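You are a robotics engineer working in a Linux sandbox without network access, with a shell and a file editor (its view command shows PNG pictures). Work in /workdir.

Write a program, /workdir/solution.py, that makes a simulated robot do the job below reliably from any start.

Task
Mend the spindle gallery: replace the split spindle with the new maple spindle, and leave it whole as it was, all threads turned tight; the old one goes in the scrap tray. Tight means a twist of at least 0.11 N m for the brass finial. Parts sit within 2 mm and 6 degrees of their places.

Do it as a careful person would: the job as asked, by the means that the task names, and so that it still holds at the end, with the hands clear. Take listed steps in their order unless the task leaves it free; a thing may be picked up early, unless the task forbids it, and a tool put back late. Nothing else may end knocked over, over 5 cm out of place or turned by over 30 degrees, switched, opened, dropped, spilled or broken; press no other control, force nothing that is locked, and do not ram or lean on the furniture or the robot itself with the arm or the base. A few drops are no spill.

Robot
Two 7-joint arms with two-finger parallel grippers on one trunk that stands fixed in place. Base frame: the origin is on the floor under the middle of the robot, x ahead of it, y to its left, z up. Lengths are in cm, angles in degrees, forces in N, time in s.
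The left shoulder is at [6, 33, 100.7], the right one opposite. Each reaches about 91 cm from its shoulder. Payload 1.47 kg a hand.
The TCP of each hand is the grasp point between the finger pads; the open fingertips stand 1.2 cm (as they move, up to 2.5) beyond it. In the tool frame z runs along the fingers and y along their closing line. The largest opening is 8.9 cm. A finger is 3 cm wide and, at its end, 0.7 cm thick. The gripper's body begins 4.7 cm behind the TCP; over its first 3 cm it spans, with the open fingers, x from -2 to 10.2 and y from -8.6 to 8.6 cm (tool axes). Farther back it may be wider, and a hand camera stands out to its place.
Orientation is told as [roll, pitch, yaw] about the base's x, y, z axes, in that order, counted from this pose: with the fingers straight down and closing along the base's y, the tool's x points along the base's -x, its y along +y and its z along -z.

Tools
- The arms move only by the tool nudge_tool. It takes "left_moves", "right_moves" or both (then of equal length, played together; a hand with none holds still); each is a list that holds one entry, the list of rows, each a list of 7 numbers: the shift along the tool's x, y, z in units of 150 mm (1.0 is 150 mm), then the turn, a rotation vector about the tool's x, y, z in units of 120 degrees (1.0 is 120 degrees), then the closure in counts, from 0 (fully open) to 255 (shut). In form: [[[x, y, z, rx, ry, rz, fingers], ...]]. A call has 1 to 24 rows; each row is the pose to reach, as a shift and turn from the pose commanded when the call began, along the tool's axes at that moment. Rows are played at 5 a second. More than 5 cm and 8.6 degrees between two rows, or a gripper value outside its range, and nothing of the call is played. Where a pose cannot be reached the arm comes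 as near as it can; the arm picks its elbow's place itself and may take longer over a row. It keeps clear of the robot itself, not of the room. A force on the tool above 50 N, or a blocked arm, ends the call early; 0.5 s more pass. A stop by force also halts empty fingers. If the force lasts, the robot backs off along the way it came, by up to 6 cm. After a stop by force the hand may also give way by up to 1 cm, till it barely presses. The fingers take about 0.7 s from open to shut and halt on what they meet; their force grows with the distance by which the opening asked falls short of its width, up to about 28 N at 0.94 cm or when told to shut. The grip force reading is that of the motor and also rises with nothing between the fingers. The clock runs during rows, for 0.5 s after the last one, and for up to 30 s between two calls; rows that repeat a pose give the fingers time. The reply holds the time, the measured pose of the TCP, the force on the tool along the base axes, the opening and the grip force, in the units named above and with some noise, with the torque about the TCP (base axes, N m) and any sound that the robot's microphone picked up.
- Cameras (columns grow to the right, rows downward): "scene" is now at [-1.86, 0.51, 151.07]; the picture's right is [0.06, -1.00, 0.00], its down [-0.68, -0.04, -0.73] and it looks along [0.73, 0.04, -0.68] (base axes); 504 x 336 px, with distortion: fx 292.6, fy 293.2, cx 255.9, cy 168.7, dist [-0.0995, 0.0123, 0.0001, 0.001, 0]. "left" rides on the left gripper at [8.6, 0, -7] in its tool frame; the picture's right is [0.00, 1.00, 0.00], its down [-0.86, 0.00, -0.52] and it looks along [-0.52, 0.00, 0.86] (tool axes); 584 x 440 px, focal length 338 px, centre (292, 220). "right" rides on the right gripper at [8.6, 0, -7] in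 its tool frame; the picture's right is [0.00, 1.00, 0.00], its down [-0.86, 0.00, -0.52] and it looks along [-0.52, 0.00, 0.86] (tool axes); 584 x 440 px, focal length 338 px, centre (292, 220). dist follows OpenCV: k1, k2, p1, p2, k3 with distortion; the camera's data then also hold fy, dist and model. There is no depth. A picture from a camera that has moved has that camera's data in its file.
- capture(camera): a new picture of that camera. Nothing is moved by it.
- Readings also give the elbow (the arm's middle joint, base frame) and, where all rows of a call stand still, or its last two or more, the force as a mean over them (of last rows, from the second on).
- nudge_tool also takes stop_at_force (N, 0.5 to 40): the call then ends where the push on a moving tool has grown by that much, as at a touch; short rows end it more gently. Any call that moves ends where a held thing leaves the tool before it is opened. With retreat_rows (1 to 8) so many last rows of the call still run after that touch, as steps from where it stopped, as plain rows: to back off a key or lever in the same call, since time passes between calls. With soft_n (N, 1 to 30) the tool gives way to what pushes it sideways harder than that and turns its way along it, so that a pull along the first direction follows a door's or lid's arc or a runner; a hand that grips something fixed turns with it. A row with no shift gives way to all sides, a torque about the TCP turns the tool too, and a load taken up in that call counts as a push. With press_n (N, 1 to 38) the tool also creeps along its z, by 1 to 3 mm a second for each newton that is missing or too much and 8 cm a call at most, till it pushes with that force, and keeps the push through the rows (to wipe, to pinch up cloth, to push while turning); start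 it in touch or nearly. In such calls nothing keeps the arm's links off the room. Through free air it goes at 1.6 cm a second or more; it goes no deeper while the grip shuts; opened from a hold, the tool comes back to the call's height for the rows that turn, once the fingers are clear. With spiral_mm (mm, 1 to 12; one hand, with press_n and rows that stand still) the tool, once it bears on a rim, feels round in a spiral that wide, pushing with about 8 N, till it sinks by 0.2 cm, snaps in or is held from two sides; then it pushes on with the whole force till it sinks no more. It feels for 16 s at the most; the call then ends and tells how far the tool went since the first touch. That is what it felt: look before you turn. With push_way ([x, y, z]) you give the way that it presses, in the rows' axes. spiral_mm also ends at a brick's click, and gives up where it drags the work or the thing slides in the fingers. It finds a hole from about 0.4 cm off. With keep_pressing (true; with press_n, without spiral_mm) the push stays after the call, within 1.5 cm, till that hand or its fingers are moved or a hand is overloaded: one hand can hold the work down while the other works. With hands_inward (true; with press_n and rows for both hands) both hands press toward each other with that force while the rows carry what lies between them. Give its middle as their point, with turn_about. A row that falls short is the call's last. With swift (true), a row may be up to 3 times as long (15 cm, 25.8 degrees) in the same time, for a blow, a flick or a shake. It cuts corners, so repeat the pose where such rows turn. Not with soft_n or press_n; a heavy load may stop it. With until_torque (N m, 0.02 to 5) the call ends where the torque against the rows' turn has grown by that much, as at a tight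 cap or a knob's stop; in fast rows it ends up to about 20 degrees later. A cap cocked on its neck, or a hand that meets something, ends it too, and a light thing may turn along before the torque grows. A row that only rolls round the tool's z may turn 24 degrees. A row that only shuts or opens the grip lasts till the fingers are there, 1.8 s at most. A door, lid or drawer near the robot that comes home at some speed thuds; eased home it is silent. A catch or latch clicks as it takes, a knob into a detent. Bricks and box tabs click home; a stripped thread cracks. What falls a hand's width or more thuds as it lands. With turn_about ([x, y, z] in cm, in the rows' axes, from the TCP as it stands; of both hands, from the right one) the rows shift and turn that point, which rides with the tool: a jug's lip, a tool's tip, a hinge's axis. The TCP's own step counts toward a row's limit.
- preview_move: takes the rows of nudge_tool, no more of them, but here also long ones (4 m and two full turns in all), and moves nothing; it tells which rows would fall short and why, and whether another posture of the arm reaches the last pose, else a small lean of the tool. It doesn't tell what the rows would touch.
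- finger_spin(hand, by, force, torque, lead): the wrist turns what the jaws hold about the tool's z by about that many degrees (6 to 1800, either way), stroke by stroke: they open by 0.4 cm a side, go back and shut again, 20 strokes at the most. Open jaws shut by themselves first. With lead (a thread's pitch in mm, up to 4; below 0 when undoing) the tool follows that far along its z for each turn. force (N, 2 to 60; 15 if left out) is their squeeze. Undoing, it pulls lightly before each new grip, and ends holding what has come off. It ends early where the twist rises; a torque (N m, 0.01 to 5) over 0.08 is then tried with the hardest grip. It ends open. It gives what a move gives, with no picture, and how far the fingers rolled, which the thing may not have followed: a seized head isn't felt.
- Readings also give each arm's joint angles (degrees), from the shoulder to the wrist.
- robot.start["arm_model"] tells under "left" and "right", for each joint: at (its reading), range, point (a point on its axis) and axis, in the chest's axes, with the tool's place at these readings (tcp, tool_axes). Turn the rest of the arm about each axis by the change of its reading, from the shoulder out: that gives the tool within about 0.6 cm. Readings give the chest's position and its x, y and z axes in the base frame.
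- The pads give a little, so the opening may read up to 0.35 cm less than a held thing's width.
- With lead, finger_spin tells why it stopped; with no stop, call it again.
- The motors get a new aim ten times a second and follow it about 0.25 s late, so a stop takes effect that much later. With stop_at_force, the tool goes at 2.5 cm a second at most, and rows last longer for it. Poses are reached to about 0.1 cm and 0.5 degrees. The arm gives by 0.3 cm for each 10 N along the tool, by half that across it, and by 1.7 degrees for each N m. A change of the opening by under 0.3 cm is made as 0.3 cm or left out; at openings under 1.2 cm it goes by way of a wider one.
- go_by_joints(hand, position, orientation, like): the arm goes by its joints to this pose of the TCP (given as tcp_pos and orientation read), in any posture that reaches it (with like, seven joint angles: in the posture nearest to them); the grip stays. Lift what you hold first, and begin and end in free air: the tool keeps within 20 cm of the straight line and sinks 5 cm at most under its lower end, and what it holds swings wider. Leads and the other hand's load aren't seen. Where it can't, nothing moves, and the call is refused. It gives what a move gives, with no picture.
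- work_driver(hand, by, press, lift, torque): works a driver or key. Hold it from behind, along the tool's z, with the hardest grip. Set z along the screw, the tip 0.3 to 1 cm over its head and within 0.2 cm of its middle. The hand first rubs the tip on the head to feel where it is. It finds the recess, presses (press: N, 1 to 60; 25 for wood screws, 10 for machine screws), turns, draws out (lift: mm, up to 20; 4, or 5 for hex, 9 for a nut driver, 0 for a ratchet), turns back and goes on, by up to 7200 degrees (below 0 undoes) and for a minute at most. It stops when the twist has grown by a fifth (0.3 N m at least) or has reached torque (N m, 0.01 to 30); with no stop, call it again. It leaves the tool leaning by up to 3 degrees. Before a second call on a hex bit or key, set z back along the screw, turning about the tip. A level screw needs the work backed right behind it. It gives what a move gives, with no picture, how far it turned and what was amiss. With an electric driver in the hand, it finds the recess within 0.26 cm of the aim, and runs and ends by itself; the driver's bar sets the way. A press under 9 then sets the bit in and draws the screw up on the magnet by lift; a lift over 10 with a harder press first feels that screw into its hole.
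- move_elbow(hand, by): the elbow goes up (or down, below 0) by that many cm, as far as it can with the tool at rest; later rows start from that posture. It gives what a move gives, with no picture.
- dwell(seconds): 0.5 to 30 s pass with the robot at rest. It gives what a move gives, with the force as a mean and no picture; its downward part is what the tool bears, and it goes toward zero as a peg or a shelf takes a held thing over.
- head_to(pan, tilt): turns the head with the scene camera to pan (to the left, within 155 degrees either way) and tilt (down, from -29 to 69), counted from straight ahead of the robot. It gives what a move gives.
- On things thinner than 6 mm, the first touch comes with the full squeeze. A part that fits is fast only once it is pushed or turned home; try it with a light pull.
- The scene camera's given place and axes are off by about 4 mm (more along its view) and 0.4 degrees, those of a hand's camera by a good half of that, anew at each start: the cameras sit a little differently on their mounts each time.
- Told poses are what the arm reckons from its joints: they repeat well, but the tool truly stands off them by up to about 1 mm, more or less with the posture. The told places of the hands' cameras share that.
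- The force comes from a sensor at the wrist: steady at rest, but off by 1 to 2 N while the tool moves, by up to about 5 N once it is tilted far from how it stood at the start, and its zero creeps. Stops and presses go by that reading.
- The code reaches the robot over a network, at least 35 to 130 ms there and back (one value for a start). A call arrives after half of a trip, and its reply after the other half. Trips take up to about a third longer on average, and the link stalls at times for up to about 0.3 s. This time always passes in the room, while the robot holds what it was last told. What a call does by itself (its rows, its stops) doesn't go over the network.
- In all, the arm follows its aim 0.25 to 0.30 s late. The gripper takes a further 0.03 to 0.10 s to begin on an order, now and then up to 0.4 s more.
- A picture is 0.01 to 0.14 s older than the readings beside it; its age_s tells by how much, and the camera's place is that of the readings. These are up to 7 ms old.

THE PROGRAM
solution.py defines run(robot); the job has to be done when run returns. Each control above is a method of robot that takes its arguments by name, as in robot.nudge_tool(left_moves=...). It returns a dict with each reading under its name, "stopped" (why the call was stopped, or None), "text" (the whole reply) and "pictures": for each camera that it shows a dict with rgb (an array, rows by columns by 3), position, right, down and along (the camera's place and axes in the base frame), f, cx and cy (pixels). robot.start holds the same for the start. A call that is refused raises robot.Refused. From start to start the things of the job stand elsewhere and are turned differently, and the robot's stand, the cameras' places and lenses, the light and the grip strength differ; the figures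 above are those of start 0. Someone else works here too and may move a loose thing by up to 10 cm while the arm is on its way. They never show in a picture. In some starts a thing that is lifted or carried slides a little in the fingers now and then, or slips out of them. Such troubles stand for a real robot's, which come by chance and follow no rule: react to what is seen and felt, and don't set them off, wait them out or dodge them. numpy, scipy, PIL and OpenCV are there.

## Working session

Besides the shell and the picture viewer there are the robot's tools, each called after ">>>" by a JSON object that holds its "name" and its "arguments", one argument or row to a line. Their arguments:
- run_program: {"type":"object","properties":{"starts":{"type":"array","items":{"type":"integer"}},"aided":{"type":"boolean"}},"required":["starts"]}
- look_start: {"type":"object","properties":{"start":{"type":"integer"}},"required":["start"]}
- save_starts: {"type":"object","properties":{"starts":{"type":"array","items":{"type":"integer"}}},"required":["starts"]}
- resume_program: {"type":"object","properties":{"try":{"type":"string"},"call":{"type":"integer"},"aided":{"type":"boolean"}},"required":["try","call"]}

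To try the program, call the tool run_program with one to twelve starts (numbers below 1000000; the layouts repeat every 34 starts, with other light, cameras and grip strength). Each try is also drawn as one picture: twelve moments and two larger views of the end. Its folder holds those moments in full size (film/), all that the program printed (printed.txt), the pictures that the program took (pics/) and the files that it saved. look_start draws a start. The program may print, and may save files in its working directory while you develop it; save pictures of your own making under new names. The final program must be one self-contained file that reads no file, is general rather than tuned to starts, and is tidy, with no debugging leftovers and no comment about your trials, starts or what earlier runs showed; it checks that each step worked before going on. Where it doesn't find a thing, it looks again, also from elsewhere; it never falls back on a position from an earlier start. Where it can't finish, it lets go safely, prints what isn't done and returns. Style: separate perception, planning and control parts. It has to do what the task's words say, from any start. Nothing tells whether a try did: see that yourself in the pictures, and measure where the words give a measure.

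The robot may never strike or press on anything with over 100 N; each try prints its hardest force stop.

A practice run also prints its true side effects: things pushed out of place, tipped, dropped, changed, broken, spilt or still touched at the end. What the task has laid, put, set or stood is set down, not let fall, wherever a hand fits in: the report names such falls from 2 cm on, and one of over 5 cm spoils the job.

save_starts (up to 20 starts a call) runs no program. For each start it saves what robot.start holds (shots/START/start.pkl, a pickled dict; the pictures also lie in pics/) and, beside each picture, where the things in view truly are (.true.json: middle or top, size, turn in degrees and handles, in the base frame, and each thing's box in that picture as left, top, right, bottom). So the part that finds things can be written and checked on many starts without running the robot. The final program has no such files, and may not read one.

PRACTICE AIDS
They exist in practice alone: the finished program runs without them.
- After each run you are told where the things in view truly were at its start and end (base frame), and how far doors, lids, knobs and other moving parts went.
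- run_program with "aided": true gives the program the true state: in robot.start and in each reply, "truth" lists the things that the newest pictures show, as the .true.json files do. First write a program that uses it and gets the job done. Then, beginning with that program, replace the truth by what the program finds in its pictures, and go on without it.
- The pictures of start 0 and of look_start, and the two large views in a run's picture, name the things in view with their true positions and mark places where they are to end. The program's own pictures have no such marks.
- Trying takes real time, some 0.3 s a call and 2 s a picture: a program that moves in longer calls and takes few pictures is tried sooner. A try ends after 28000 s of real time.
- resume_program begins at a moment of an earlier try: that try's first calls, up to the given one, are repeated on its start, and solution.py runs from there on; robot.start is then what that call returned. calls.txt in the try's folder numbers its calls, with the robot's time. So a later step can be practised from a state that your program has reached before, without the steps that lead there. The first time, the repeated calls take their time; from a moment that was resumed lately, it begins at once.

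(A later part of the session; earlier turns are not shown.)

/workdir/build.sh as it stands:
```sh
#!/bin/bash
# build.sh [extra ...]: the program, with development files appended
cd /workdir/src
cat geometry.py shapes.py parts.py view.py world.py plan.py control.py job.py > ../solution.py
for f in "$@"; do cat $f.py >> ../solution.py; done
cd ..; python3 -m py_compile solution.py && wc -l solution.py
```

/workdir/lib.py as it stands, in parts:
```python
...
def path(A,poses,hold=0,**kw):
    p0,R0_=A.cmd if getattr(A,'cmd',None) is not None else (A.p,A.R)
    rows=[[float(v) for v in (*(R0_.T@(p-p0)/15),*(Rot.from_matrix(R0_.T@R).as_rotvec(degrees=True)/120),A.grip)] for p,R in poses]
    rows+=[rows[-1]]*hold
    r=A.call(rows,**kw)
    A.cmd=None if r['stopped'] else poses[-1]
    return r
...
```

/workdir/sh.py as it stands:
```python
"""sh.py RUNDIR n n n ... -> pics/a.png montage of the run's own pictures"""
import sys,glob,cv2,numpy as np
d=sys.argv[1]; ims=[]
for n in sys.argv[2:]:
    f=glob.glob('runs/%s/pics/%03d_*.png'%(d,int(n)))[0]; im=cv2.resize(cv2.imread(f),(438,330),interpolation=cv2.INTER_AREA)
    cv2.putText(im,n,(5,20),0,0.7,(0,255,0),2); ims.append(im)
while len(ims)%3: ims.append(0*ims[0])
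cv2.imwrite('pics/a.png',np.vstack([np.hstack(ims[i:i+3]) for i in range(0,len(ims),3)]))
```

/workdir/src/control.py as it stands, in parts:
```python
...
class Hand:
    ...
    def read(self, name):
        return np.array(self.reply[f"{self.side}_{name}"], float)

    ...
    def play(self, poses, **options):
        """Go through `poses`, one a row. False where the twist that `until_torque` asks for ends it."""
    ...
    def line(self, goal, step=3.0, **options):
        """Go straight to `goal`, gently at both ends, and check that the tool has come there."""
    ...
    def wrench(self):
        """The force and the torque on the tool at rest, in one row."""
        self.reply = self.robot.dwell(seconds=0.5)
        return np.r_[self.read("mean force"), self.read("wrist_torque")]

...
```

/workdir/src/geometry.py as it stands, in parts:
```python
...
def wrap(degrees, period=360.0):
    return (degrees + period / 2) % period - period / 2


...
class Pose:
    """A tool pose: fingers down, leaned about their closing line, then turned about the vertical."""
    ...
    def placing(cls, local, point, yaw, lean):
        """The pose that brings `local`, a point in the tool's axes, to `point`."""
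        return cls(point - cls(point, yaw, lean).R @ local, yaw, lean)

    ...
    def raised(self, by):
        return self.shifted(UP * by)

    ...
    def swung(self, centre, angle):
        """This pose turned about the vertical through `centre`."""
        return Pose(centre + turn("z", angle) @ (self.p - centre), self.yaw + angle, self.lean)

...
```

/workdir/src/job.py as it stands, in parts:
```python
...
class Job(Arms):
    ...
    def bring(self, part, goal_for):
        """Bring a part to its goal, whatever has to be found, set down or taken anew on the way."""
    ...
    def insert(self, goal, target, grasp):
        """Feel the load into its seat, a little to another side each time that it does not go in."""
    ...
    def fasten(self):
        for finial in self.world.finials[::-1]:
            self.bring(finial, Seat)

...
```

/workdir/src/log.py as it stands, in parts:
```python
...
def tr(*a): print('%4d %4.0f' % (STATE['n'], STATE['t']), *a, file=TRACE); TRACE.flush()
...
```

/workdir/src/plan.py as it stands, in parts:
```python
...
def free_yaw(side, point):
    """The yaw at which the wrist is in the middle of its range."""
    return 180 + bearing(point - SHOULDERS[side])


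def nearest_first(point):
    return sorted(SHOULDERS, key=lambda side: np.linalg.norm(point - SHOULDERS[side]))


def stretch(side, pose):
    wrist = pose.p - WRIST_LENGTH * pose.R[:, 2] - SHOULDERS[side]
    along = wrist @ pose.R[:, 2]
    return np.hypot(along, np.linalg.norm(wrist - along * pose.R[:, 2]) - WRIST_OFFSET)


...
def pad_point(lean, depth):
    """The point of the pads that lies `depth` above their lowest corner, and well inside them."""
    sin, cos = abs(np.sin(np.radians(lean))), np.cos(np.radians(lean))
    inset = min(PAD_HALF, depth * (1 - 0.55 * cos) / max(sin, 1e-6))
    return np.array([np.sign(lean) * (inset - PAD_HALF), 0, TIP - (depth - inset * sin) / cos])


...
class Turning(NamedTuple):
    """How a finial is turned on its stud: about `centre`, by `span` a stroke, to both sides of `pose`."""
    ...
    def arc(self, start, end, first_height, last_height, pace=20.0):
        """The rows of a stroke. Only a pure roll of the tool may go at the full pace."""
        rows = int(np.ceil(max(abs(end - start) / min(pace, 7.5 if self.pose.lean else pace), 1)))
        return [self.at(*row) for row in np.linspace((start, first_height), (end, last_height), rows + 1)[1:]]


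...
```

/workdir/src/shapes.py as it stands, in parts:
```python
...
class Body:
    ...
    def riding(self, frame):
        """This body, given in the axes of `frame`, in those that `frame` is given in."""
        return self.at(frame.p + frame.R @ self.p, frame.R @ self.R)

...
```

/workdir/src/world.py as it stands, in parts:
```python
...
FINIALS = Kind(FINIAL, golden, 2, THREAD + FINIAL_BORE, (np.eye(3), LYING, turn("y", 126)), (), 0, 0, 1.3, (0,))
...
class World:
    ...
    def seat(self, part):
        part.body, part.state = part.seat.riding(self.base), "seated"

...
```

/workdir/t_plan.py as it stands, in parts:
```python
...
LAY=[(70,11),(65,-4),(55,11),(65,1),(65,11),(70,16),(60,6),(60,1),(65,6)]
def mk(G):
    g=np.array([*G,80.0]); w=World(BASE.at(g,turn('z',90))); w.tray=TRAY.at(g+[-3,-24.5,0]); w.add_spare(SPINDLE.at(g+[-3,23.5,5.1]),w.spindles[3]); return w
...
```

>>> {"name": "run_program", "arguments": {
  "starts": [208,209],
  "aided": true
}}

```text
start 208: the program ran to its end; ended at 1269 s after 835 calls; force stops 0; side effects: none; picture: runs/038_start208/film.png
truly, at the start (base frame, cm): maple spindle middle [65.0, 19.5, 86.1], turned -90.0 degrees; new maple spindle middle [62.0, 34.5, 85.1], turned -90.0 degrees; maple spindle middle [65.0, 11.0, 86.1], turned -90.0 degrees; maple spindle middle [65.0, 6.7, 86.1], turned -90.0 degrees; maple spindle middle [65.0, 2.5, 86.1], turned -90.0 degrees; gallery rail middle [65.0, 11.0, 90.3], turned -90.0 degrees; brass finial middle [65.0, 23.8, 92.7], turned -90.0 degrees; brass finial middle [65.0, -1.8, 92.7], turned -90.0 degrees; split spindle middle [65.0, 15.2, 86.1], turned -90.0 degrees; scrap tray top [62.0, -13.5, 80.4], turned -90.0 degrees; scrap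 tray middle [62.0, -13.5, 81.2], turned -90.0 degrees; lid middle [80.5, -15.5, 99.3], turned -110.0 degrees
truly, at the end (base frame, cm): maple spindle middle [65.1, 19.5, 86.1], turned -90.0 degrees; new maple spindle middle [65.1, 15.3, 86.1], turned -90.0 degrees; maple spindle middle [65.1, 11.0, 86.1], turned -90.0 degrees; maple spindle middle [65.1, 6.8, 86.1], turned -90.0 degrees; maple spindle middle [65.1, 2.6, 86.1], turned -89.0 degrees; gallery rail middle [65.2, 11.1, 90.3], turned -90.0 degrees; brass finial middle [65.1, 23.9, 92.7], turned 122.0 degrees; brass finial middle [65.1, -1.7, 92.7], turned 43.0 degrees; split spindle middle [62.5, -13.7, 81.1], turned 91.0 degrees; scrap tray top [62.0, -13.5, 80.4], turned -90.0 degrees
With the rail: the rail is not where it was. Trying again.
The gallery is mended, its finials are tight and the split spindle lies in the tray.

start 209: the program ran to its end; ended at 1351 s after 936 calls; force stops 0; side effects: none; picture: runs/038_start209/film.png
truly, at the start (base frame, cm): maple spindle middle [70.0, 24.5, 86.1], turned -90.0 degrees; new maple spindle middle [67.0, 39.5, 85.1], turned -90.0 degrees; maple spindle middle [70.0, 16.0, 86.1], turned -90.0 degrees; maple spindle middle [70.0, 11.7, 86.1], turned -90.0 degrees; maple spindle middle [70.0, 7.5, 86.1], turned -90.0 degrees; gallery rail middle [70.0, 16.0, 90.3], turned -90.0 degrees; brass finial middle [70.0, 28.8, 92.7], turned -90.0 degrees; brass finial middle [70.0, 3.2, 92.7], turned -90.0 degrees; split spindle middle [70.0, 20.2, 86.1], turned -90.0 degrees; scrap tray top [67.0, -8.5, 80.4], turned -90.0 degrees; scrap tray middle [67.0, -8.5, 81.2], turned -90.0 degrees
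truly, at the end (base frame, cm): maple spindle middle [69.9, 24.4, 86.1], turned -89.0 degrees; new maple spindle middle [69.9, 20.1, 86.1], turned -90.0 degrees; maple spindle middle [69.9, 15.9, 86.1], turned -90.0 degrees; maple spindle middle [69.9, 11.6, 86.1], turned -90.0 degrees; maple spindle middle [69.9, 7.4, 86.1], turned -91.0 degrees; gallery rail middle [69.9, 15.9, 90.3], turned -90.0 degrees; brass finial middle [70.0, 28.7, 92.7], turned -113.0 degrees; brass finial middle [69.9, 3.1, 92.7], turned -30.0 degrees; split spindle middle [67.2, -8.9, 81.1], turned 89.0 degrees; scrap tray top [67.0, -8.5, 80.4], turned -90.0 degrees
The gallery is mended, its finials are tight and the split spindle lies in the tray.
```

```bash
cd /workdir && ls runs/037_start209/pics | grep png | sort -n | awk -F_ '$1+0>480' | tr '\n' ' '; echo; grep -v "  pic" runs/038_start209/trace.txt | awk '$1>560' | cut -c1-150 | head -60
```

```text
496_left.png 501_left.png 506_left.png 512_left.png 528_left.png 535_left.png 606_left.png 612_left.png 616_left.png 628_left.png 634_left.png 687_left.png 691_left.png 718_left.png 741_left.png 776_left.png 782_left.png 798_left.png 802_left.png 806_left.png 816_left.png 822_left.png 920_left.png 925_left.png 929_left.png 938_left.png 943_left.png 1103_left.png 1108_left.png 1111_left.png 
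 568  786       [ 0.    0.   -1.3   0.    0.1   0.28 -0.05 -0.12  0.02 -0.01]
 568  786       [ 0.    0.   -3.3   0.   -0.03  0.07  2.07 -0.06  0.03  0.07]
 568  786       [ 0.    0.   -3.4   0.   -0.65  0.22  4.28  0.    0.05  0.03]
 568  786       [-0.05  0.02 -3.4   0.    0.71 -0.71  3.74  0.05  0.02  0.11]
 568  786       [-0.01 -0.02 -3.4   0.   -0.75  0.26  4.19 -0.04  0.05 -0.04]
 568  786       [-0.06 -0.   -3.4   0.   -0.74  0.22  4.16  0.01  0.06 -0.01]
 568  786       [-0.11  0.02 -3.4   0.    0.84 -0.07  3.64 -0.05 -0.01 -0.04]
 568  786   let go [69.99 15.83 90.31] seated
 571  788   match rail mark 0.69 moved [-0.08 -0.01 -0.01] err [ 0.03 -0.13 -0.  ] tilt 0/0
 571  788 BRING left finial Seat loose
 571  788 grasp left finial Seat ('left', '[67.83 48.83 82.84] y270 l0.0', np.float64(4.2))
 578  802   match left finial mark 0.72 moved [ 0.05 -0.02  0.01] err [-0.12 -0.09  0.05] tilt 0/0
 585  809   match left finial mark 0.71 moved [ 0.03 -0.02  0.02] err [-0.09 -0.1   0.07] tilt 0/0
 594  816   hold left finial [ 0.01 -0.02 -0.03] err [-0.08 -0.05  0.08] tilt 2/0
 594  816 insert [70.   28.68 92.6 ] [70.01 28.71 93.8 ] y300 l-1.3
 600  826   hold left finial [-0.01 -0.04  0.02] err [-0.04 -0.01 -0.  ] tilt 0/1
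 600  826   seat [69.9  15.83 80.  ] 90.00
 630  855       [ 0.    0.   -1.2   0.   -0.12  0.07  2.82  0.02 -0.01  0.02]
 638  864   thread takes True
 674  938 STOP stopped in row 9 (left hand): the torque grew by the amount asked; the commanded pose is n
 695  980 STOP stopped in row 2 (left hand): the torque grew by the amount asked; the commanded pose is n
 700  985   match left finial mark 0.66 moved [0.05 0.01 0.01] err [-0.05 -0.05  0.03] tilt 0/0
 700  985 BRING right finial Seat loose
 700  985 grasp right finial Seat ('left', '[57.99 -1.4  83.05] y270 l10.0', np.float64(4.2))
 705  994   match right finial mark 0.66 moved [0.04 0.01 0.  ] err [-0.07 -0.03  0.03] tilt 0/0
 711 1000   match right finial mark 0.67 moved [-0.03 -0.04  0.01] err [-0.1  -0.07  0.05] tilt 0/0
 721 1009   hold right finial [ 0.01 -0.05 -0.01] err [ 0.03 -0.04  0.06] tilt 1/0
 721 1009 set_down [57.9  -0.16 81.6 ] [57.95 -0.4  83.04] y270 l8.7
 725 1011   hold right finial [0.02 0.05 0.02] err [-0.03  0.    0.03] tilt 0/1
 741 1024   let go [57.9  -0.16 81.68] loose
 744 1027   match right finial mark 0.68 moved [-0.02 -0.05  0.01] err [-0.02 -0.02  0.04] tilt 0/0
 744 1027 grasp right finial Seat ('left', '[57.88 -0.62 83.14] y270 l15.0', np.float64(4.2))
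 748 1029   match right finial mark 0.66 moved [-0.02  0.01  0.  ] err [-0.04 -0.01  0.04] tilt 0/0
 755 1036   match right finial mark 0.63 moved [-0.01 -0.03  0.01] err [-0.05 -0.04  0.04] tilt 0/0
 768 1046   hold right finial [ 0.14 -0.01 -0.11] err [0.03 0.05 0.11] tilt 1/0
 768 1046 insert [69.9   3.03 92.6 ] [69.43  2.9  93.99] y195 l13.9
 773 1055   hold right finial [ 0.07  0.06 -0.07] err [0.09 0.01 0.13] tilt 0/1
 773 1055   seat [69.98 15.89 80.  ] 89.61
 798 1079       [ 0.03  0.04 -1.    0.    0.15  0.42  2.66  0.01  0.03  0.01]
 803 1086   thread takes True
 900 1286 STOP stopped in row 2 (left hand): the torque grew by the amount asked; the commanded pose is n
 920 1332 STOP stopped in row 2 (left hand): the torque grew by the amount asked; the commanded pose is n
 925 1337   match right finial mark 0.67 moved [ 0. -0.  0.] err [-0.   -0.01  0.03] tilt 0/0
 933 1346   match rail mark 0.76 moved [-0.11  0.03 -0.  ] err [-0.03  0.02 -0.  ] tilt 0/0
 933 1346   match right finial mark 0.76 moved [0.02 0.   0.  ] err [ 0.02 -0.01  0.02] tilt 0/0
 933 1346   match left finial mark 0.73 moved [-0.16 -0.02  0.  ] err [-0.09 -0.03  0.02] tilt 0/0
 933 1346   match maple spindle mark 0.79 moved [-0.09 -0.03  0.  ] err [-0.06 -0.04  0.01] tilt 0/0
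 933 1346   match maple spindle mark 0.78 moved [-0.1  -0.04  0.  ] err [-0.05 -0.    0.01] tilt 0/0
 933 1346   match maple spindle mark 0.78 moved [-0.1  -0.05  0.  ] err [-0.01 -0.06  0.01] tilt 0/0
 933 1346   match split spindle mark 0.85 moved [ 0.04 -0.04 -0.  ] err [-0.    0.02 -0.07] tilt 90/90
 933 1346   match maple spindle mark 0.72 moved [-0.05 -0.    0.  ] err [ 0.09 -0.01  0.01] tilt 0/0
 933 1346   match new spindle mark 0.71 moved [-0.1  -0.04  0.  ] err [0.01 0.   0.01] tilt 0/0
 933 1346 BRING split spindle Tray loose
 936 1351 cpu 32
```

```bash
cd /workdir && python3 sh.py 037_start209 612 616 628 634 687 691 718 741 776 782 798 802; sed -n 575,745p runs/037_start209/calls.txt | awk '{printf "%s ", substr($4,1,1)} END{print ""}'
```

```text
n c p n n n n c n d d n d n d n d n d n d n d n d n d n d n d n d n d n d n d n d n d n n n n n n n d n d d n n n n n c p n n c n n d d n d n d n d n d n d n d n d n d n n p n n c n n n n n d d n d n d n d n d n d n n p n n c n n n n d d n d n d n d n d n d n d n d n d n d n n d d n n n n n c p n n n n c p n n d n n n n n n n n d n n c p n 
```

View /workdir/pics/a.png

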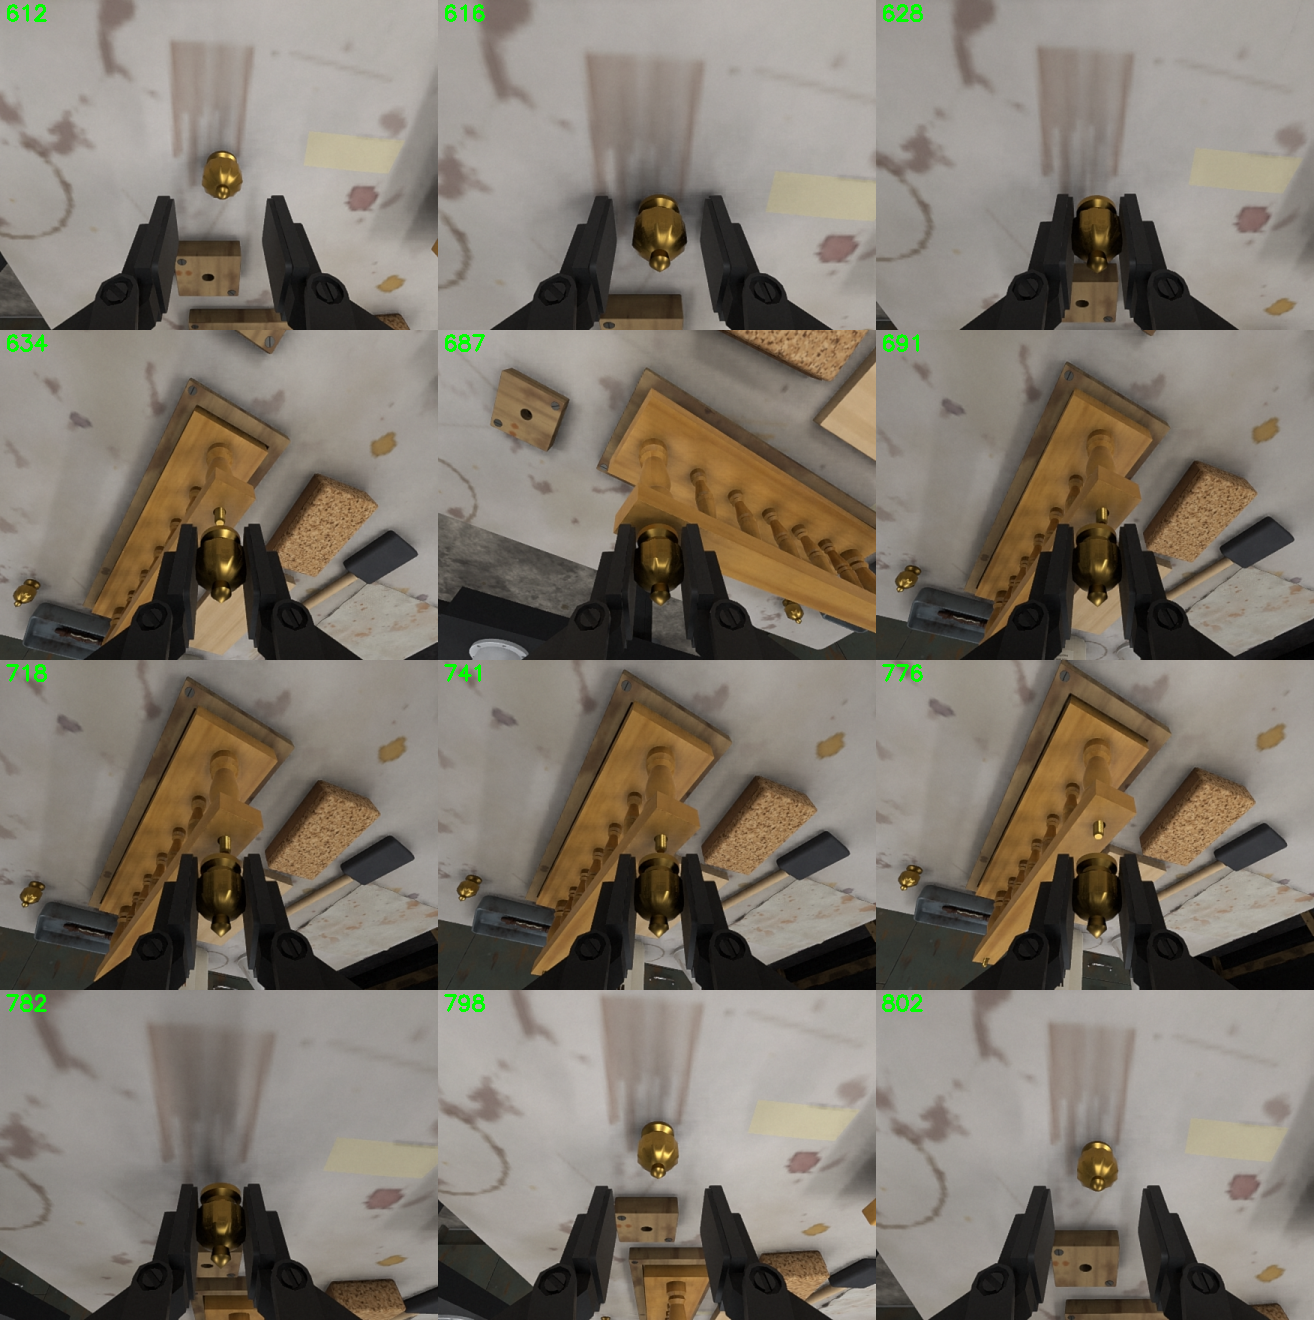

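```bash
cd /workdir && cat > src/pull.py <<'E'

# ---- development only: force profile of the pull ----
def profile(s, zero, tag, n=8):
    hand = s.hand; start = hand.pose; rows = [(hand.wrench() - zero)[2]]; ups = []
    for k in range(1, n + 1):
        hand.play([start.raised(0.1 * k)]); now = hand.read('ft_force')[2] - zero[2]
        rows.append((hand.wrench() - zero)[2]); ups.append(now)
    hand.line(start); tr('PROFILE', tag, np.array(rows), 'now', np.array(ups))
def takes(s, zero):
    hand = s.hand
    profile(s, zero, 'unturned')
    first = Turning(hand.side, s.hold.riding(hand.pose).p, hand.pose, 90)
    hand.play(first.arc(0, -90, 0, -0.03))
    profile(s, zero, 'turned'); profile(s, zero, 'again', 5)
    return True
Job.thread_takes = takes
def short(s):
    for f in s.world.finials: s.bring(f, parking)
    s.fasten()
Job.steps = lambda s: [('survey', s.survey), ('cycle', lambda: short(s))]
E
./build.sh log pull
```

```text
1877 solution.py
```

>>> {"name": "run_program", "arguments": {
  "starts": [209,208,206,200],
  "aided": true
}}

```text
start 209: the program ran to its end; ended at 1010 s after 640 calls; force stops 0; side effects: none; picture: runs/039_start209/film.png
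truly, at the start (base frame, cm): maple spindle middle [70.0, 24.5, 86.1], turned -90.0 degrees; new maple spindle middle [67.0, 39.5, 85.1], turned -90.0 degrees; maple spindle middle [70.0, 16.0, 86.1], turned -90.0 degrees; maple spindle middle [70.0, 11.7, 86.1], turned -90.0 degrees; maple spindle middle [70.0, 7.5, 86.1], turned -90.0 degrees; gallery rail middle [70.0, 16.0, 90.3], turned -90.0 degrees; brass finial middle [70.0, 28.8, 92.7], turned -90.0 degrees; brass finial middle [70.0, 3.2, 92.7], turned -90.0 degrees; split spindle middle [70.0, 20.2, 86.1], turned -90.0 degrees; scrap tray top [67.0, -8.5, 80.4], turned -90.0 degrees; scrap tray middle [67.0, -8.5, 81.2], turned -90.0 degrees
truly, at the end (base frame, cm): maple spindle middle [69.9, 24.4, 86.1], turned -89.0 degrees; new maple spindle middle [67.0, 39.5, 85.1], turned -90.0 degrees; maple spindle middle [69.9, 15.9, 86.1], turned -90.0 degrees; maple spindle middle [69.9, 11.7, 86.1], turned -90.0 degrees; maple spindle middle [69.9, 7.4, 86.1], turned -90.0 degrees; gallery rail middle [69.9, 15.9, 90.3], turned -90.0 degrees; brass finial middle [69.9, 28.7, 92.7], turned -113.0 degrees; brass finial middle [69.9, 3.1, 92.7], turned -29.0 degrees; split spindle middle [69.9, 20.1, 86.1], turned -90.0 degrees; scrap tray top [67.0, -8.5, 80.4], turned -90.0 degrees
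The gallery is mended, its finials are tight and the split spindle lies in the tray.

start 208: the program ran to its end; ended at 955 s after 602 calls; force stops 0; side effects: none; picture: runs/039_start208/film.png
truly, at the start (base frame, cm): maple spindle middle [65.0, 19.5, 86.1], turned -90.0 degrees; new maple spindle middle [62.0, 34.5, 85.1], turned -90.0 degrees; maple spindle middle [65.0, 11.0, 86.1], turned -90.0 degrees; maple spindle middle [65.0, 6.7, 86.1], turned -90.0 degrees; maple spindle middle [65.0, 2.5, 86.1], turned -90.0 degrees; gallery rail middle [65.0, 11.0, 90.3], turned -90.0 degrees; brass finial middle [65.0, 23.8, 92.7], turned -90.0 degrees; brass finial middle [65.0, -1.8, 92.7], turned -90.0 degrees; split spindle middle [65.0, 15.2, 86.1], turned -90.0 degrees; scrap tray top [62.0, -13.5, 80.4], turned -90.0 degrees; scrap tray middle [62.0, -13.5, 81.2], turned -90.0 degrees; lid middle [80.5, -15.5, 99.3], turned -110.0 degrees
truly, at the end (base frame, cm): maple spindle middle [65.0, 19.6, 86.1], turned -90.0 degrees; new maple spindle middle [62.0, 34.5, 85.1], turned -90.0 degrees; maple spindle middle [65.0, 11.0, 86.1], turned -91.0 degrees; maple spindle middle [65.0, 6.8, 86.1], turned -90.0 degrees; maple spindle middle [65.0, 2.6, 86.1], turned -90.0 degrees; gallery rail middle [65.0, 11.0, 90.3], turned -90.0 degrees; brass finial middle [65.1, 23.8, 92.7], turned 121.0 degrees; brass finial middle [64.9, -1.8, 92.7], turned 57.0 degrees; split spindle middle [65.0, 15.3, 86.1], turned -91.0 degrees; scrap tray top [62.0, -13.5, 80.4], turned -90.0 degrees
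The gallery is mended, its finials are tight and the split spindle lies in the tray.

start 206: the program ran to its end; ended at 808 s after 553 calls; force stops 0; side effects: none; picture: runs/039_start206/film.png
truly, at the start (base frame, cm): maple spindle middle [55.0, 19.5, 86.1], turned -90.0 degrees; new maple spindle middle [52.0, 34.5, 85.1], turned -90.0 degrees; maple spindle middle [55.0, 11.0, 86.1], turned -90.0 degrees; maple spindle middle [55.0, 6.7, 86.1], turned -90.0 degrees; maple spindle middle [55.0, 2.5, 86.1], turned -90.0 degrees; gallery rail middle [55.0, 11.0, 90.3], turned -90.0 degrees; brass finial middle [55.0, 23.8, 92.7], turned -90.0 degrees; brass finial middle [55.0, -1.8, 92.7], turned -90.0 degrees; split spindle middle [55.0, 15.2, 86.1], turned -90.0 degrees; scrap tray top [52.0, -13.5, 80.4], turned -90.0 degrees; lid middle [70.5, -15.5, 99.3], turned -110.0 degrees; scrap tray middle [52.0, -13.5, 81.2], turned -90.0 degrees; gallery base middle [55.0, 11.0, 86.3], turned -90.0 degrees; honey dye bottle middle [70.5, -15.5, 89.9], turned -110.0 degrees
truly, at the end (base frame, cm): maple spindle middle [55.1, 19.5, 86.1], turned -91.0 degrees; new maple spindle middle [52.0, 34.5, 85.1], turned -90.0 degrees; maple spindle middle [55.0, 11.0, 86.1], turned -90.0 degrees; maple spindle middle [55.0, 6.8, 86.1], turned -90.0 degrees; maple spindle middle [55.0, 2.5, 86.1], turned -90.0 degrees; gallery rail middle [55.0, 11.0, 90.3], turned -90.0 degrees; brass finial middle [55.1, 23.8, 92.7], turned -120.0 degrees; brass finial middle [54.9, -1.8, 92.7], turned -110.0 degrees; split spindle middle [55.0, 15.3, 86.1], turned -91.0 degrees; scrap tray top [52.0, -13.5, 80.4], turned -90.0 degrees; lid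 middle [70.5, -15.5, 99.3], turned -110.0 degrees; scrap tray middle [52.0, -13.5, 81.2], turned -90.0 degrees; dyed maple slat middle [71.0, 65.5, 82.8], turned -90.0 degrees
The gallery is mended, its finials are tight and the split spindle lies in the tray.

start 200: the program ran to its end; ended at 775 s after 548 calls; force stops 0; side effects: none; picture: runs/039_start200/film.png
truly, at the start (base frame, cm): maple spindle middle [60.0, 14.5, 86.1], turned -90.0 degrees; new maple spindle middle [57.0, 29.5, 85.1], turned -90.0 degrees; maple spindle middle [60.0, 6.0, 86.1], turned -90.0 degrees; maple spindle middle [60.0, 1.7, 86.1], turned -90.0 degrees; maple spindle middle [60.0, -2.5, 86.1], turned -90.0 degrees; gallery rail middle [60.0, 6.0, 90.3], turned -90.0 degrees; brass finial middle [60.0, 18.8, 92.7], turned -90.0 degrees; brass finial middle [60.0, -6.8, 92.7], turned -90.0 degrees; split spindle middle [60.0, 10.2, 86.1], turned -90.0 degrees; scrap tray top [57.0, -18.5, 80.4], turned -90.0 degrees; scrap tray middle [57.0, -18.5, 81.2], turned -90.0 degrees; lid middle [75.5, -20.5, 99.3], turned -110.0 degrees; gallery base middle [60.0, 6.0, 86.3], turned -90.0 degrees
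truly, at the end (base frame, cm): maple spindle middle [60.1, 14.6, 86.1], turned -90.0 degrees; new maple spindle middle [57.0, 29.5, 85.1], turned -90.0 degrees; maple spindle middle [60.1, 6.0, 86.1], turned -91.0 degrees; maple spindle middle [60.1, 1.8, 86.1], turned -90.0 degrees; maple spindle middle [60.1, -2.4, 86.1], turned -90.0 degrees; gallery rail middle [60.1, 6.1, 90.3], turned -90.0 degrees; brass finial middle [60.1, 18.8, 92.7], turned -119.0 degrees; brass finial middle [60.1, -6.8, 92.7], turned -107.0 degrees; split spindle middle [60.1, 10.3, 86.1], turned -90.0 degrees; scrap tray top [57.0, -18.5, 80.4], turned -90.0 degrees; scrap tray middle [57.0, -18.5, 81.2], turned -90.0 degrees; lid middle [75.5, -20.5, 99.3], turned -110.0 degrees
The gallery is mended, its finials are tight and the split spindle lies in the tray.
```

```bash
cd /workdir && grep -E "PROFILE|MISHAP|  insert|      \[" runs/039_start*/trace.txt | cut -c10-200
```

```text
start200/trace.txt: 258  357       [ 0.    0.   -1.1   0.   -0.14  0.84 -0.9  -0.06  0.06  0.01]
start200/trace.txt: 258  357       [-0.01  0.05 -1.3   0.   -0.07  0.25  3.1  -0.08  0.06  0.01]
start200/trace.txt: 276  374 PROFILE unturned [ 3.19  1.   -1.95  0.11  0.    0.16  0.01 -0.04 -0.06] now [ 1.34 -1.56 -2.66  0.04  0.14  0.04  0.14 -0.06]
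start200/trace.txt: 295  393 PROFILE turned [ 3.72  3.69 -0.52 -0.5  -2.13 -4.16 -5.41 -5.52 -5.88] now [ 3.64  0.24 -0.56 -2.16 -4.16 -5.36 -5.66 -5.96]
start200/trace.txt: 307  405 PROFILE again [ 1.78  1.77  0.58 -2.18 -4.34 -5.33] now [ 1.94  0.44 -1.16 -4.16 -5.46]
start200/trace.txt: 434  599       [ 0.    0.   -1.1   0.   -0.13 -0.12  0.88  0.01 -0.07  0.  ]
start200/trace.txt: 434  599       [ 0.    0.   -1.2   0.   -0.61 -0.38  3.32  0.02 -0.07 -0.01]
start200/trace.txt: 434  599       [-0.04 -0.02 -1.2   0.    2.02  0.23  3.37  0.01 -0.12 -0.02]
start200/trace.txt: 434  599       [ 0.01 -0.02 -1.2   0.    1.24 -0.01  3.58  0.02 -0.09 -0.01]
start200/trace.txt: 434  599       [ 0.06 -0.02 -1.2   0.    1.19  0.04  3.59  0.01 -0.1  -0.01]
start200/trace.txt: 434  599       [ 0.11 -0.01 -1.2   0.   -1.66 -0.96  4.46  0.03 -0.11 -0.02]
start200/trace.txt: 452  616 PROFILE unturned [ 4.52  1.77 -1.69 -0.05  0.03  0.14  0.02 -0.01  0.01] now [ 2.57 -1.43 -0.43  0.17  0.07  0.07 -0.03  0.07]
start200/trace.txt: 471  637 PROFILE turned [ 3.33  1.24 -2.59 -3.01 -3.01 -3.01 -3.09 -3.52 -2.94] now [ 1.77 -3.03 -3.13 -3.13 -3.03 -3.13 -3.53 -2.83]
start200/trace.txt: 483  648 PROFILE again [ 1.76  0.87 -0.44 -1.89 -3.1  -3.  ] now [ 0.97 -0.53 -1.63 -3.03 -3.03]
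start206/trace.txt: 269  383       [ 0.    0.   -0.9   0.   -0.32  1.28  2.52 -0.02  0.03  0.  ]
start206/trace.txt: 269  383       [-0.01  0.05 -0.9   0.   -0.51  1.21  3.23 -0.02  0.05  0.  ]
start206/trace.txt: 269  383       [-0.03  0.1  -0.9   0.    0.06  1.17  0.65 -0.03  0.02 -0.01]
start206/trace.txt: 269  383       [-0.04  0.19 -1.2   0.    0.05 -2.33  3.04 -0.04  0.05 -0.01]
start206/trace.txt: 269  383       [-0.04  0.14 -1.2   0.   -0.24 -0.99  3.16 -0.05  0.04 -0.02]
start206/trace.txt: 269  383       [-0.05  0.1  -1.2   0.   -0.27 -0.98  3.16 -0.06  0.04 -0.01]
start206/trace.txt: 287  401 PROFILE unturned [ 3.2   0.84 -2.05  0.07 -0.03 -0.06  0.03 -0.02 -0.1 ] now [ 1.27 -1.43 -2.63 -0.03 -0.03 -0.03  0.07 -0.13]
start206/trace.txt: 306  421 PROFILE turned [ 3.83  0.96 -2.1  -2.7  -2.8  -2.87 -3.06 -3.65 -4.26] now [ 1.57 -1.43 -2.53 -2.93 -2.93 -3.13 -3.63 -4.33]
start206/trace.txt: 318  433 PROFILE again [ 3.14  0.57  0.58 -2.56 -2.62 -2.43] now [ 1.17  0.67 -1.93 -2.73 -2.43]
start206/trace.txt: 439  631       [ 0.    0.   -0.9   0.   -0.03  0.23  1.25  0.01 -0.05  0.01]
start206/trace.txt: 439  631       [ 0.    0.   -1.    0.   -1.12 -0.62  4.47 -0.01 -0.01  0.01]
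start206/trace.txt: 439  631       [-0.04 -0.02 -1.    0.   -0.95 -0.5   4.38  0.   -0.02  0.  ]
start206/trace.txt: 439  631       [-0.09 -0.05 -1.    0.   -0.37 -0.27  4.18  0.01 -0.06  0.  ]
start206/trace.txt: 457  648 PROFILE unturned [ 3.93 -0.17  0.14  0.07  0.04  0.06 -0.1  -0.04  0.12] now [-0.18  0.12  0.02  0.02  0.12  0.02  0.02  0.12]
start206/trace.txt: 476  669 PROFILE turned [-2.58 -3.25 -2.91 -4.11 -5.03 -4.94 -6.19 -6.89 -1.53] now [-3.48 -3.08 -4.58 -4.58 -4.88 -6.08 -6.78 -1.88]
start206/trace.txt: 488  681 PROFILE again [ 5.34 -3.06 -3.17 -3.87 -4.94 -4.83] now [-2.88 -3.38 -3.98 -5.68 -4.98]
start208/trace.txt: 318  519       [ 0.    0.   -0.3   0.   -0.35  0.04 -0.26  0.   -0.13  0.  ]
start208/trace.txt: 318  519       [ 0.    0.   -1.1   0.    0.27  0.56 -1.26  0.   -0.09 -0.01]
start208/trace.txt: 318  519       [ 0.02  0.04 -1.3   0.   -0.4   0.33  3.07 -0.02 -0.03  0.  ]
start208/trace.txt: 336  537 PROFILE unturned [ 3.14  0.91 -1.89  0.03  0.15  0.27  0.1  -0.06 -0.16] now [ 1.12 -1.48  0.12  0.22  0.12  0.22 -0.08 -0.18]
start208/trace.txt: 355  558 PROFILE turned [ 2.89  1.48 -1.46 -3.15 -3.33 -4.64 -5.74 -6.15 -5.78] now [ 1.42 -0.08 -3.28 -3.08 -4.58 -5.78 -6.28 -5.88]
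start208/trace.txt: 367  570 PROFILE again [ 2.85  0.56 -1.94 -2.62 -3.16 -4.48] now [ 0.82 -1.68 -2.28 -2.98 -4.68]
start208/trace.txt: 488  770       [ 0.    0.   -0.6   0.   -0.63  0.07  0.13 -0.05 -0.11  0.  ]
start208/trace.txt: 488  770       [-0.05  0.   -0.7   0.   -0.64  0.09  0.14 -0.04 -0.11  0.  ]
start208/trace.txt: 488  770       [-0.1   0.01 -0.9   0.   -0.45  0.09  0.15 -0.02 -0.09  0.  ]
start208/trace.txt: 488  770       [-0.1   0.01 -1.    0.   -0.48  0.1   0.16 -0.02 -0.09  0.  ]
start208/trace.txt: 488  770       [-0.05  0.02 -1.2   0.   -1.57 -0.23  2.94 -0.09 -0.05  0.  ]
start208/trace.txt: 488  770       [-0.1   0.01 -1.2   0.   -0.4   0.39  3.46 -0.08 -0.04  0.  ]
start208/trace.txt: 506  790 PROFILE unturned [ 3.45  1.36 -0.13 -0.07 -0.14 -0.17 -0.13 -0.02 -0.05] now [ 1.88 -0.42 -0.02 -0.12 -0.12 -0.12  0.08  0.08]
start208/trace.txt: 525  811 PROFILE turned [ 3.76  1.8   0.63 -1.41 -3.01 -2.89 -3.56 -3.64 -2.91] now [ 2.08  0.68 -1.42 -2.62 -2.72 -3.32 -3.52 -3.12]
start208/trace.txt: 537  822 PROFILE again [ 0.94  1.65  0.55 -0.54 -1.34 -2.97] now [ 1.48  0.48 -0.42 -1.42 -2.32]
start209/trace.txt: 324  500       [ 0.    0.   -0.9   0.   -0.65  0.41  2.5  -0.03  0.03  0.01]
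start209/trace.txt: 324  500       [-0.04  0.03 -1.2   0.    0.09  0.15  3.19 -0.01  0.03  0.  ]
start209/trace.txt: 342  518 PROFILE unturned [3.3  3.3  1.21 0.09 0.07 0.01 0.   0.03 0.05] now [ 3.54  1.64  0.14  0.04  0.14  0.04 -0.06  0.04]
start209/trace.txt: 361  538 PROFILE turned [ 3.48  3.51  1.27 -0.11 -1.57 -2.74 -2.92 -3.14 -3.22] now [ 3.44  1.54 -0.36 -1.56 -2.46 -2.76 -3.16 -3.26]
start209/trace.txt: 373  549 PROFILE again [ 2.07  1.82 -0.57 -0.58 -2.55 -3.12] now [ 2.04 -0.56 -0.86 -2.16 -3.06]
start209/trace.txt: 483  727       [ 0.    0.   -0.8   0.    1.08 -0.03 -0.06  0.   -0.01  0.  ]
start209/trace.txt: 483  727       [ 0.05  0.   -1.    0.    0.    0.32  2.71  0.03 -0.01  0.01]
start209/trace.txt: 501  746 PROFILE unturned [ 3.25  1.32 -0.3  -0.13 -0.13 -0.18 -0.28 -0.3  -0.19] now [ 1.77 -2.53 -0.13  0.07 -0.23 -0.33 -0.43  0.27]
start209/trace.txt: 520  767 PROFILE turned [ 0.18 -2.2  -3.78 -4.27 -4.66 -5.73 -5.9  -5.84 -5.78] now [-1.93 -3.53 -4.23 -4.63 -5.73 -5.63 -6.23 -5.93]
start209/trace.txt: 532  778 PROFILE again [-0.73 -2.7  -3.06 -3.31 -3.85 -5.04] now [-2.23 -3.03 -3.33 -3.83 -4.53]
```

```bash
cd /workdir && grep -v "  pic" runs/038_start208/trace.txt | grep -E "finial|insert|set_down" | cut -c1-150 | head -34; cat t_drop.py; cat t_plan.py | head -50
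```

```text
  40   58 BRING right finial parking seated
 141  276   hold right finial [ 0.17  0.06 -0.05] err [ 0.05  0.12 -0.04] tilt 1/0
 141  276 set_down [52.99 -6.05 81.48] [53.05 -5.67 82.85] y90 l9.2
 148  292   hold right finial [-0.15 -0.    0.05] err [-0.07  0.01 -0.17] tilt 1/1
 168  310   match right finial mark 0.73 moved [ 0.06 -0.01  0.  ] err [ 0.01  0.02 -0.09] tilt 0/0
 168  310 BRING left finial parking seated
 234  428   hold left finial [ 0.1  -0.06  0.04] err [-0.05 -0.05 -0.12] tilt 2/0
 234  428 set_down [63.   43.97 81.57] [63.05 43.91 82.83] y270 l-1.8
 240  441   hold left finial [-0.03 -0.01 -0.02] err [-0.01  0.01 -0.08] tilt 0/1
 260  459   match left finial mark 0.74 moved [-0.02  0.01  0.01] err [-0.06 -0.04  0.  ] tilt 0/0
 283  485 set_down [53.05 57.01 80.68] [53.11 54.54 83.04] y90 l24.9
 328  541 set_down [ 62.32 -13.63  82.56] [ 59.99 -13.67  83.85] y180 l62.4
 384  614 insert [64.86 15.25 86.07] [64.92 15.26 88.58] y270 l0.6
 490  760 insert [64.86 11.01 90.27] [64.92  8.62 92.68] y90 l25.2
 570  846 BRING left finial Seat loose
 570  846 grasp left finial Seat ('left', '[63.04 43.96 82.8 ] y270 l0.0', np.float64(4.2))
 577  860   match left finial mark 0.73 moved [ 0.01 -0.    0.01] err [-0.05 -0.04  0.01] tilt 0/0
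 584  867   match left finial mark 0.76 moved [-0.03 -0.02  0.01] err [-0.08 -0.06  0.03] tilt 0/0
 593  875   hold left finial [-0.02 -0.07  0.06] err [-0.01 -0.02 -0.06] tilt 1/0
 593  875 insert [64.93 23.82 92.57] [64.99 23.87 93.85] y285 l-0.7
 599  885   hold left finial [0.06 0.04 0.06] err [-0.09 -0.02 -0.07] tilt 0/1
 702 1049   match left finial mark 0.69 moved [-0.06 -0.    0.01] err [-0.12 -0.07 -0.  ] tilt 0/0
 702 1049 BRING right finial Seat loose
 702 1049 grasp right finial Seat ('right', '[53.01 -5.98 82.71] y90 l0.0', np.float64(4.2))
 709 1069   match right finial mark 0.76 moved [ 0.01 -0.01  0.01] err [ 0.02  0.01 -0.08] tilt 0/0
 716 1076   match right finial mark 0.76 moved [-0.03  0.01  0.01] err [-0.02  0.02 -0.07] tilt 0/0
 728 1086   hold right finial [-0.07 -0.04 -0.02] err [-0.05 -0.03 -0.2 ] tilt 1/0
 728 1086 insert [64.97 -1.81 92.48] [64.91 -1.72 93.69] y330 l-1.2
 735 1100   hold right finial [0.03 0.08 0.  ] err [-0.03  0.06 -0.17] tilt 0/2
 823 1252   match right finial mark 0.71 moved [ 0.09 -0.02  0.01] err [-0.03  0.   -0.09] tilt 0/0
 831 1260   match right finial mark 0.78 moved [ 0.09 -0.09  0.  ] err [-0.03 -0.07 -0.1 ] tilt 0/0
 831 1260   match left finial mark 0.79 moved [ 0.14 -0.09  0.  ] err [-0.04 -0.07 -0.1 ] tilt 0/0
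"""t_drop.py kind n seed: planner on random drop poses"""
from dev import *
import t_plan as tp
from t_plan import *
kind,n,seed=sys.argv[1],int(sys.argv[2]),int(sys.argv[3]); rng=np.random.default_rng(seed); bad=0
for k in range(n):
    G=LAY[rng.integers(9)]; w=mk(G)
    def park(p,x,y=11.5): p.body=resting(p.kind.shape,w.base.R,0); p.body=p.body.at(p.body.p+w.base.point((x,y,0))); p.state='loose'
    park(w.finials[0],-17,12); park(w.finials[1],33,2)
    p,goal={'f':(w.finials[rng.integers(2)],Seat),'r':(w.rail,Seat),'s':(w.spare,Seat),'o':(w.split,Tray)}[kind]
    if kind in 'so': park(w.rail,46,12)
    if kind!='o': w.split.state='lost'
    if kind in 'fr': w.seat(w.spare)
    if kind=='f': p.state='lost'
    while True:
        R=p.kind.rests[rng.integers(len(p.kind.rests))] if kind!='r' else turn('x',0)
        yaw=rng.uniform(0,360) if kind!='r' else rng.normal(0,12)+rng.choice([0,180])
        xy=(rng.uniform(-25,30),rng.uniform(0,17)) if kind!='r' else (rng.uniform(-8,14),rng.uniform(5,16))
        b=resting(p.kind.shape,w.base.R@turn('z',yaw)@R,0); b=b.at(b.p+w.base.point((*xy,0))); p.state='lost'
        if Room(w).clears(b,0.05): break
    p.body=b; p.state='loose'; t=time.time()
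    r=sim(w,p,goal,verbose=False)
    if not r or time.time()-t>20: bad+=not r; print(G,p.name,np.round(xy,1),'yaw %.0f'%yaw,'tilt %.0f'%np.degrees(np.arccos(b.R[2,2])),r,'%.0fs'%(time.time()-t))
print(kind,'bad',bad,'of',n)
from dev import *
src('geometry','shapes','parts','view','world','plan'); from dev import *
World.clutter=lambda s,b:0
LAY=[(70,11),(65,-4),(55,11),(65,1),(65,11),(70,16),(60,6),(60,1),(65,6)]
def mk(G):
    g=np.array([*G,80.0]); w=World(BASE.at(g,turn('z',90))); w.tray=TRAY.at(g+[-3,-24.5,0]); w.add_spare(SPINDLE.at(g+[-3,23.5,5.1]),w.spindles[3]); return w
def ps(w,p): return '%s y%.0f l%.0f'%(w.base.local(p.p).round(1),p.yaw,p.lean)
def sim(w,part,goal_for,side='left',verbose=True):
    for k in range(6):
        t=time.time(); goal=goal_for(w,part)
        if goal.reached(): return side
        goals=[goal,*stopovers(w,part)]
        if part.kind is FINIALS and on_stud(w,part):
            tu=plan_turning(w,part); g=Grasp(tu.side,tu.pose,4.3); note='span %d'%tu.span
        else:
            g=next(filter(None,(plan_grasp(w,x,side,[]) for x in goals)),None); note=''
        if g is None: print('  !!',part.name,'no grasp'); return None
        side=g.side; hold=pinched(part.body,part.kind,g.pose); part.state='held'; room=Room(w)
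        for i,x in enumerate(goals):
            pl=x.placement(room,side,hold)
            if pl: break
        else: print('  !!',part.name,'no place'); return None
        a=g.pose.raised(part.kind.sink+HEADROOM); b=pl[1].pose.raised(x.sink+HEADROOM)
        way=next(routes(w,side,a,b,thickness(hold),hold),None)
        if verbose or way is None: print('  ',part.name,side,note,ps(w,g.pose),'o%.1f'%g.opening,'->',i,ps(w,pl[1].pose),'o%.1f'%pl[1].opening,'route',way and (len(way),round(way[0].p[2],1)),'%.1fs'%(time.time()-t))
        part.body=pl[0]; part.state='loose'
        if i==0:
            if goal_for is Seat: part.tight=True; w.seat(part)
            return side
    print('  !! loop'); return None
if __name__=='__main__':
  for G in [LAY[int(k)] for k in sys.argv[1:]] or LAY:
    w=mk(G); print(G); s='right'
    for part,goal in [(w.finials[0],parking),(w.finials[1],parking),(w.rail,parking),(w.split,Tray),(w.spare,Seat),(w.rail,Seat),(w.finials[1],Seat),(w.finials[0],Seat)]:
        s=sim(w,part,goal,s) or s
```

```bash
cd /workdir && cat > /tmp/t.py <<'E'
import sys; sys.path.insert(0,'/workdir')
from t_plan import *
for G in LAY:
    w=mk(G)
    for f in w.finials:
        centre, along = f.seat.riding(w.base).p, 90
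        out=[]
        for (lean, span), side in product(((0, 240), (10, 120), (15, 120), (15, 90), (20, 90), (25, 90),(30,90)), nearest_first(centre)[:1]):
            yaw = free_yaw(side, centre) + wrap(along - free_yaw(side, centre), 15)
            pose = Pose.placing(pad_point(lean, FINIALS.depth), centre, yaw, lean)
            old=max(stretch(side,p) for p in (pose.raised(5), *(pose.swung(centre, k * span / 2).raised(2.5) for k in (-1, 1))))
            new=max(stretch(side,Pose.placing(pad_point(lean, FINIALS.depth), centre, yaw+span/2, lean+d).raised(h)) for d in(-4,4) for h in (2.5,))
            out.append('%.1f/%.1f'%(old,new))
        print(G,f.name[0],side[0],*out)
E
python3 /tmp/t.py
```

```text
(70, 11) r r 67.6/67.8 64.8/65.6 63.8/64.6 62.3/63.5 60.8/62.0 59.4/60.5 58.1/59.2
(70, 11) l l 61.4/61.3 58.8/58.9 58.0/57.6 56.3/56.6 55.0/54.8 53.7/53.0 52.5/51.4
(65, -4) r r 58.2/58.2 55.1/56.0 54.0/54.8 52.5/53.7 50.9/52.1 49.4/50.5 48.0/49.1
(65, -4) l l 60.6/60.9 58.0/58.7 57.2/57.9 55.6/56.7 54.2/55.3 52.9/54.0 51.7/52.7
(55, 11) r r 55.4/55.3 52.4/53.0 51.4/51.8 49.8/50.7 48.3/49.0 46.8/47.4 45.5/45.9
(55, 11) l l 48.0/47.7 45.0/45.4 44.1/44.1 42.5/43.1 41.1/41.4 39.7/39.7 38.4/38.1
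(65, 1) r r 59.6/59.5 56.8/57.2 55.9/55.9 54.3/54.9 52.9/53.1 51.5/51.4 50.2/49.8
(65, 1) l l 59.0/59.1 56.1/56.9 55.1/55.9 53.5/54.8 52.0/53.2 50.6/51.8 49.3/50.4
(65, 11) r r 63.4/63.5 60.4/61.3 59.4/60.2 57.9/59.1 56.3/57.6 54.9/56.1 53.5/54.7
(65, 11) l l 56.9/56.7 54.1/54.3 53.3/53.0 51.7/52.0 50.3/50.2 48.9/48.5 47.7/46.8
(70, 16) r l 67.0/67.0 64.3/64.6 63.4/63.3 61.8/62.3 60.4/60.6 59.0/58.8 57.7/57.3
(70, 16) l l 61.0/61.1 58.1/58.9 57.1/57.9 55.6/56.8 54.1/55.3 52.7/53.8 51.4/52.5
(60, 6) r r 57.2/57.3 54.3/55.1 53.3/54.1 51.7/53.0 50.3/51.5 48.9/50.0 47.6/48.7
(60, 6) l l 53.4/53.3 50.1/51.0 49.0/49.9 47.5/48.8 46.0/47.2 44.4/45.6 43.0/44.1
(60, 1) r r 55.3/55.1 52.6/52.8 51.7/51.4 50.1/50.4 48.7/48.6 47.4/46.8 46.2/45.2
(60, 1) l l 54.7/54.8 51.8/52.6 50.9/51.6 49.3/50.5 47.8/49.0 46.5/47.6 45.2/46.3
(65, 6) r r 61.3/61.6 58.7/59.4 57.8/58.5 56.2/57.3 54.8/55.9 53.4/54.5 52.2/53.3
(65, 6) l l 57.8/57.7 54.7/55.4 53.6/54.3 52.1/53.2 50.6/51.5 49.1/49.9 47.7/48.4
```

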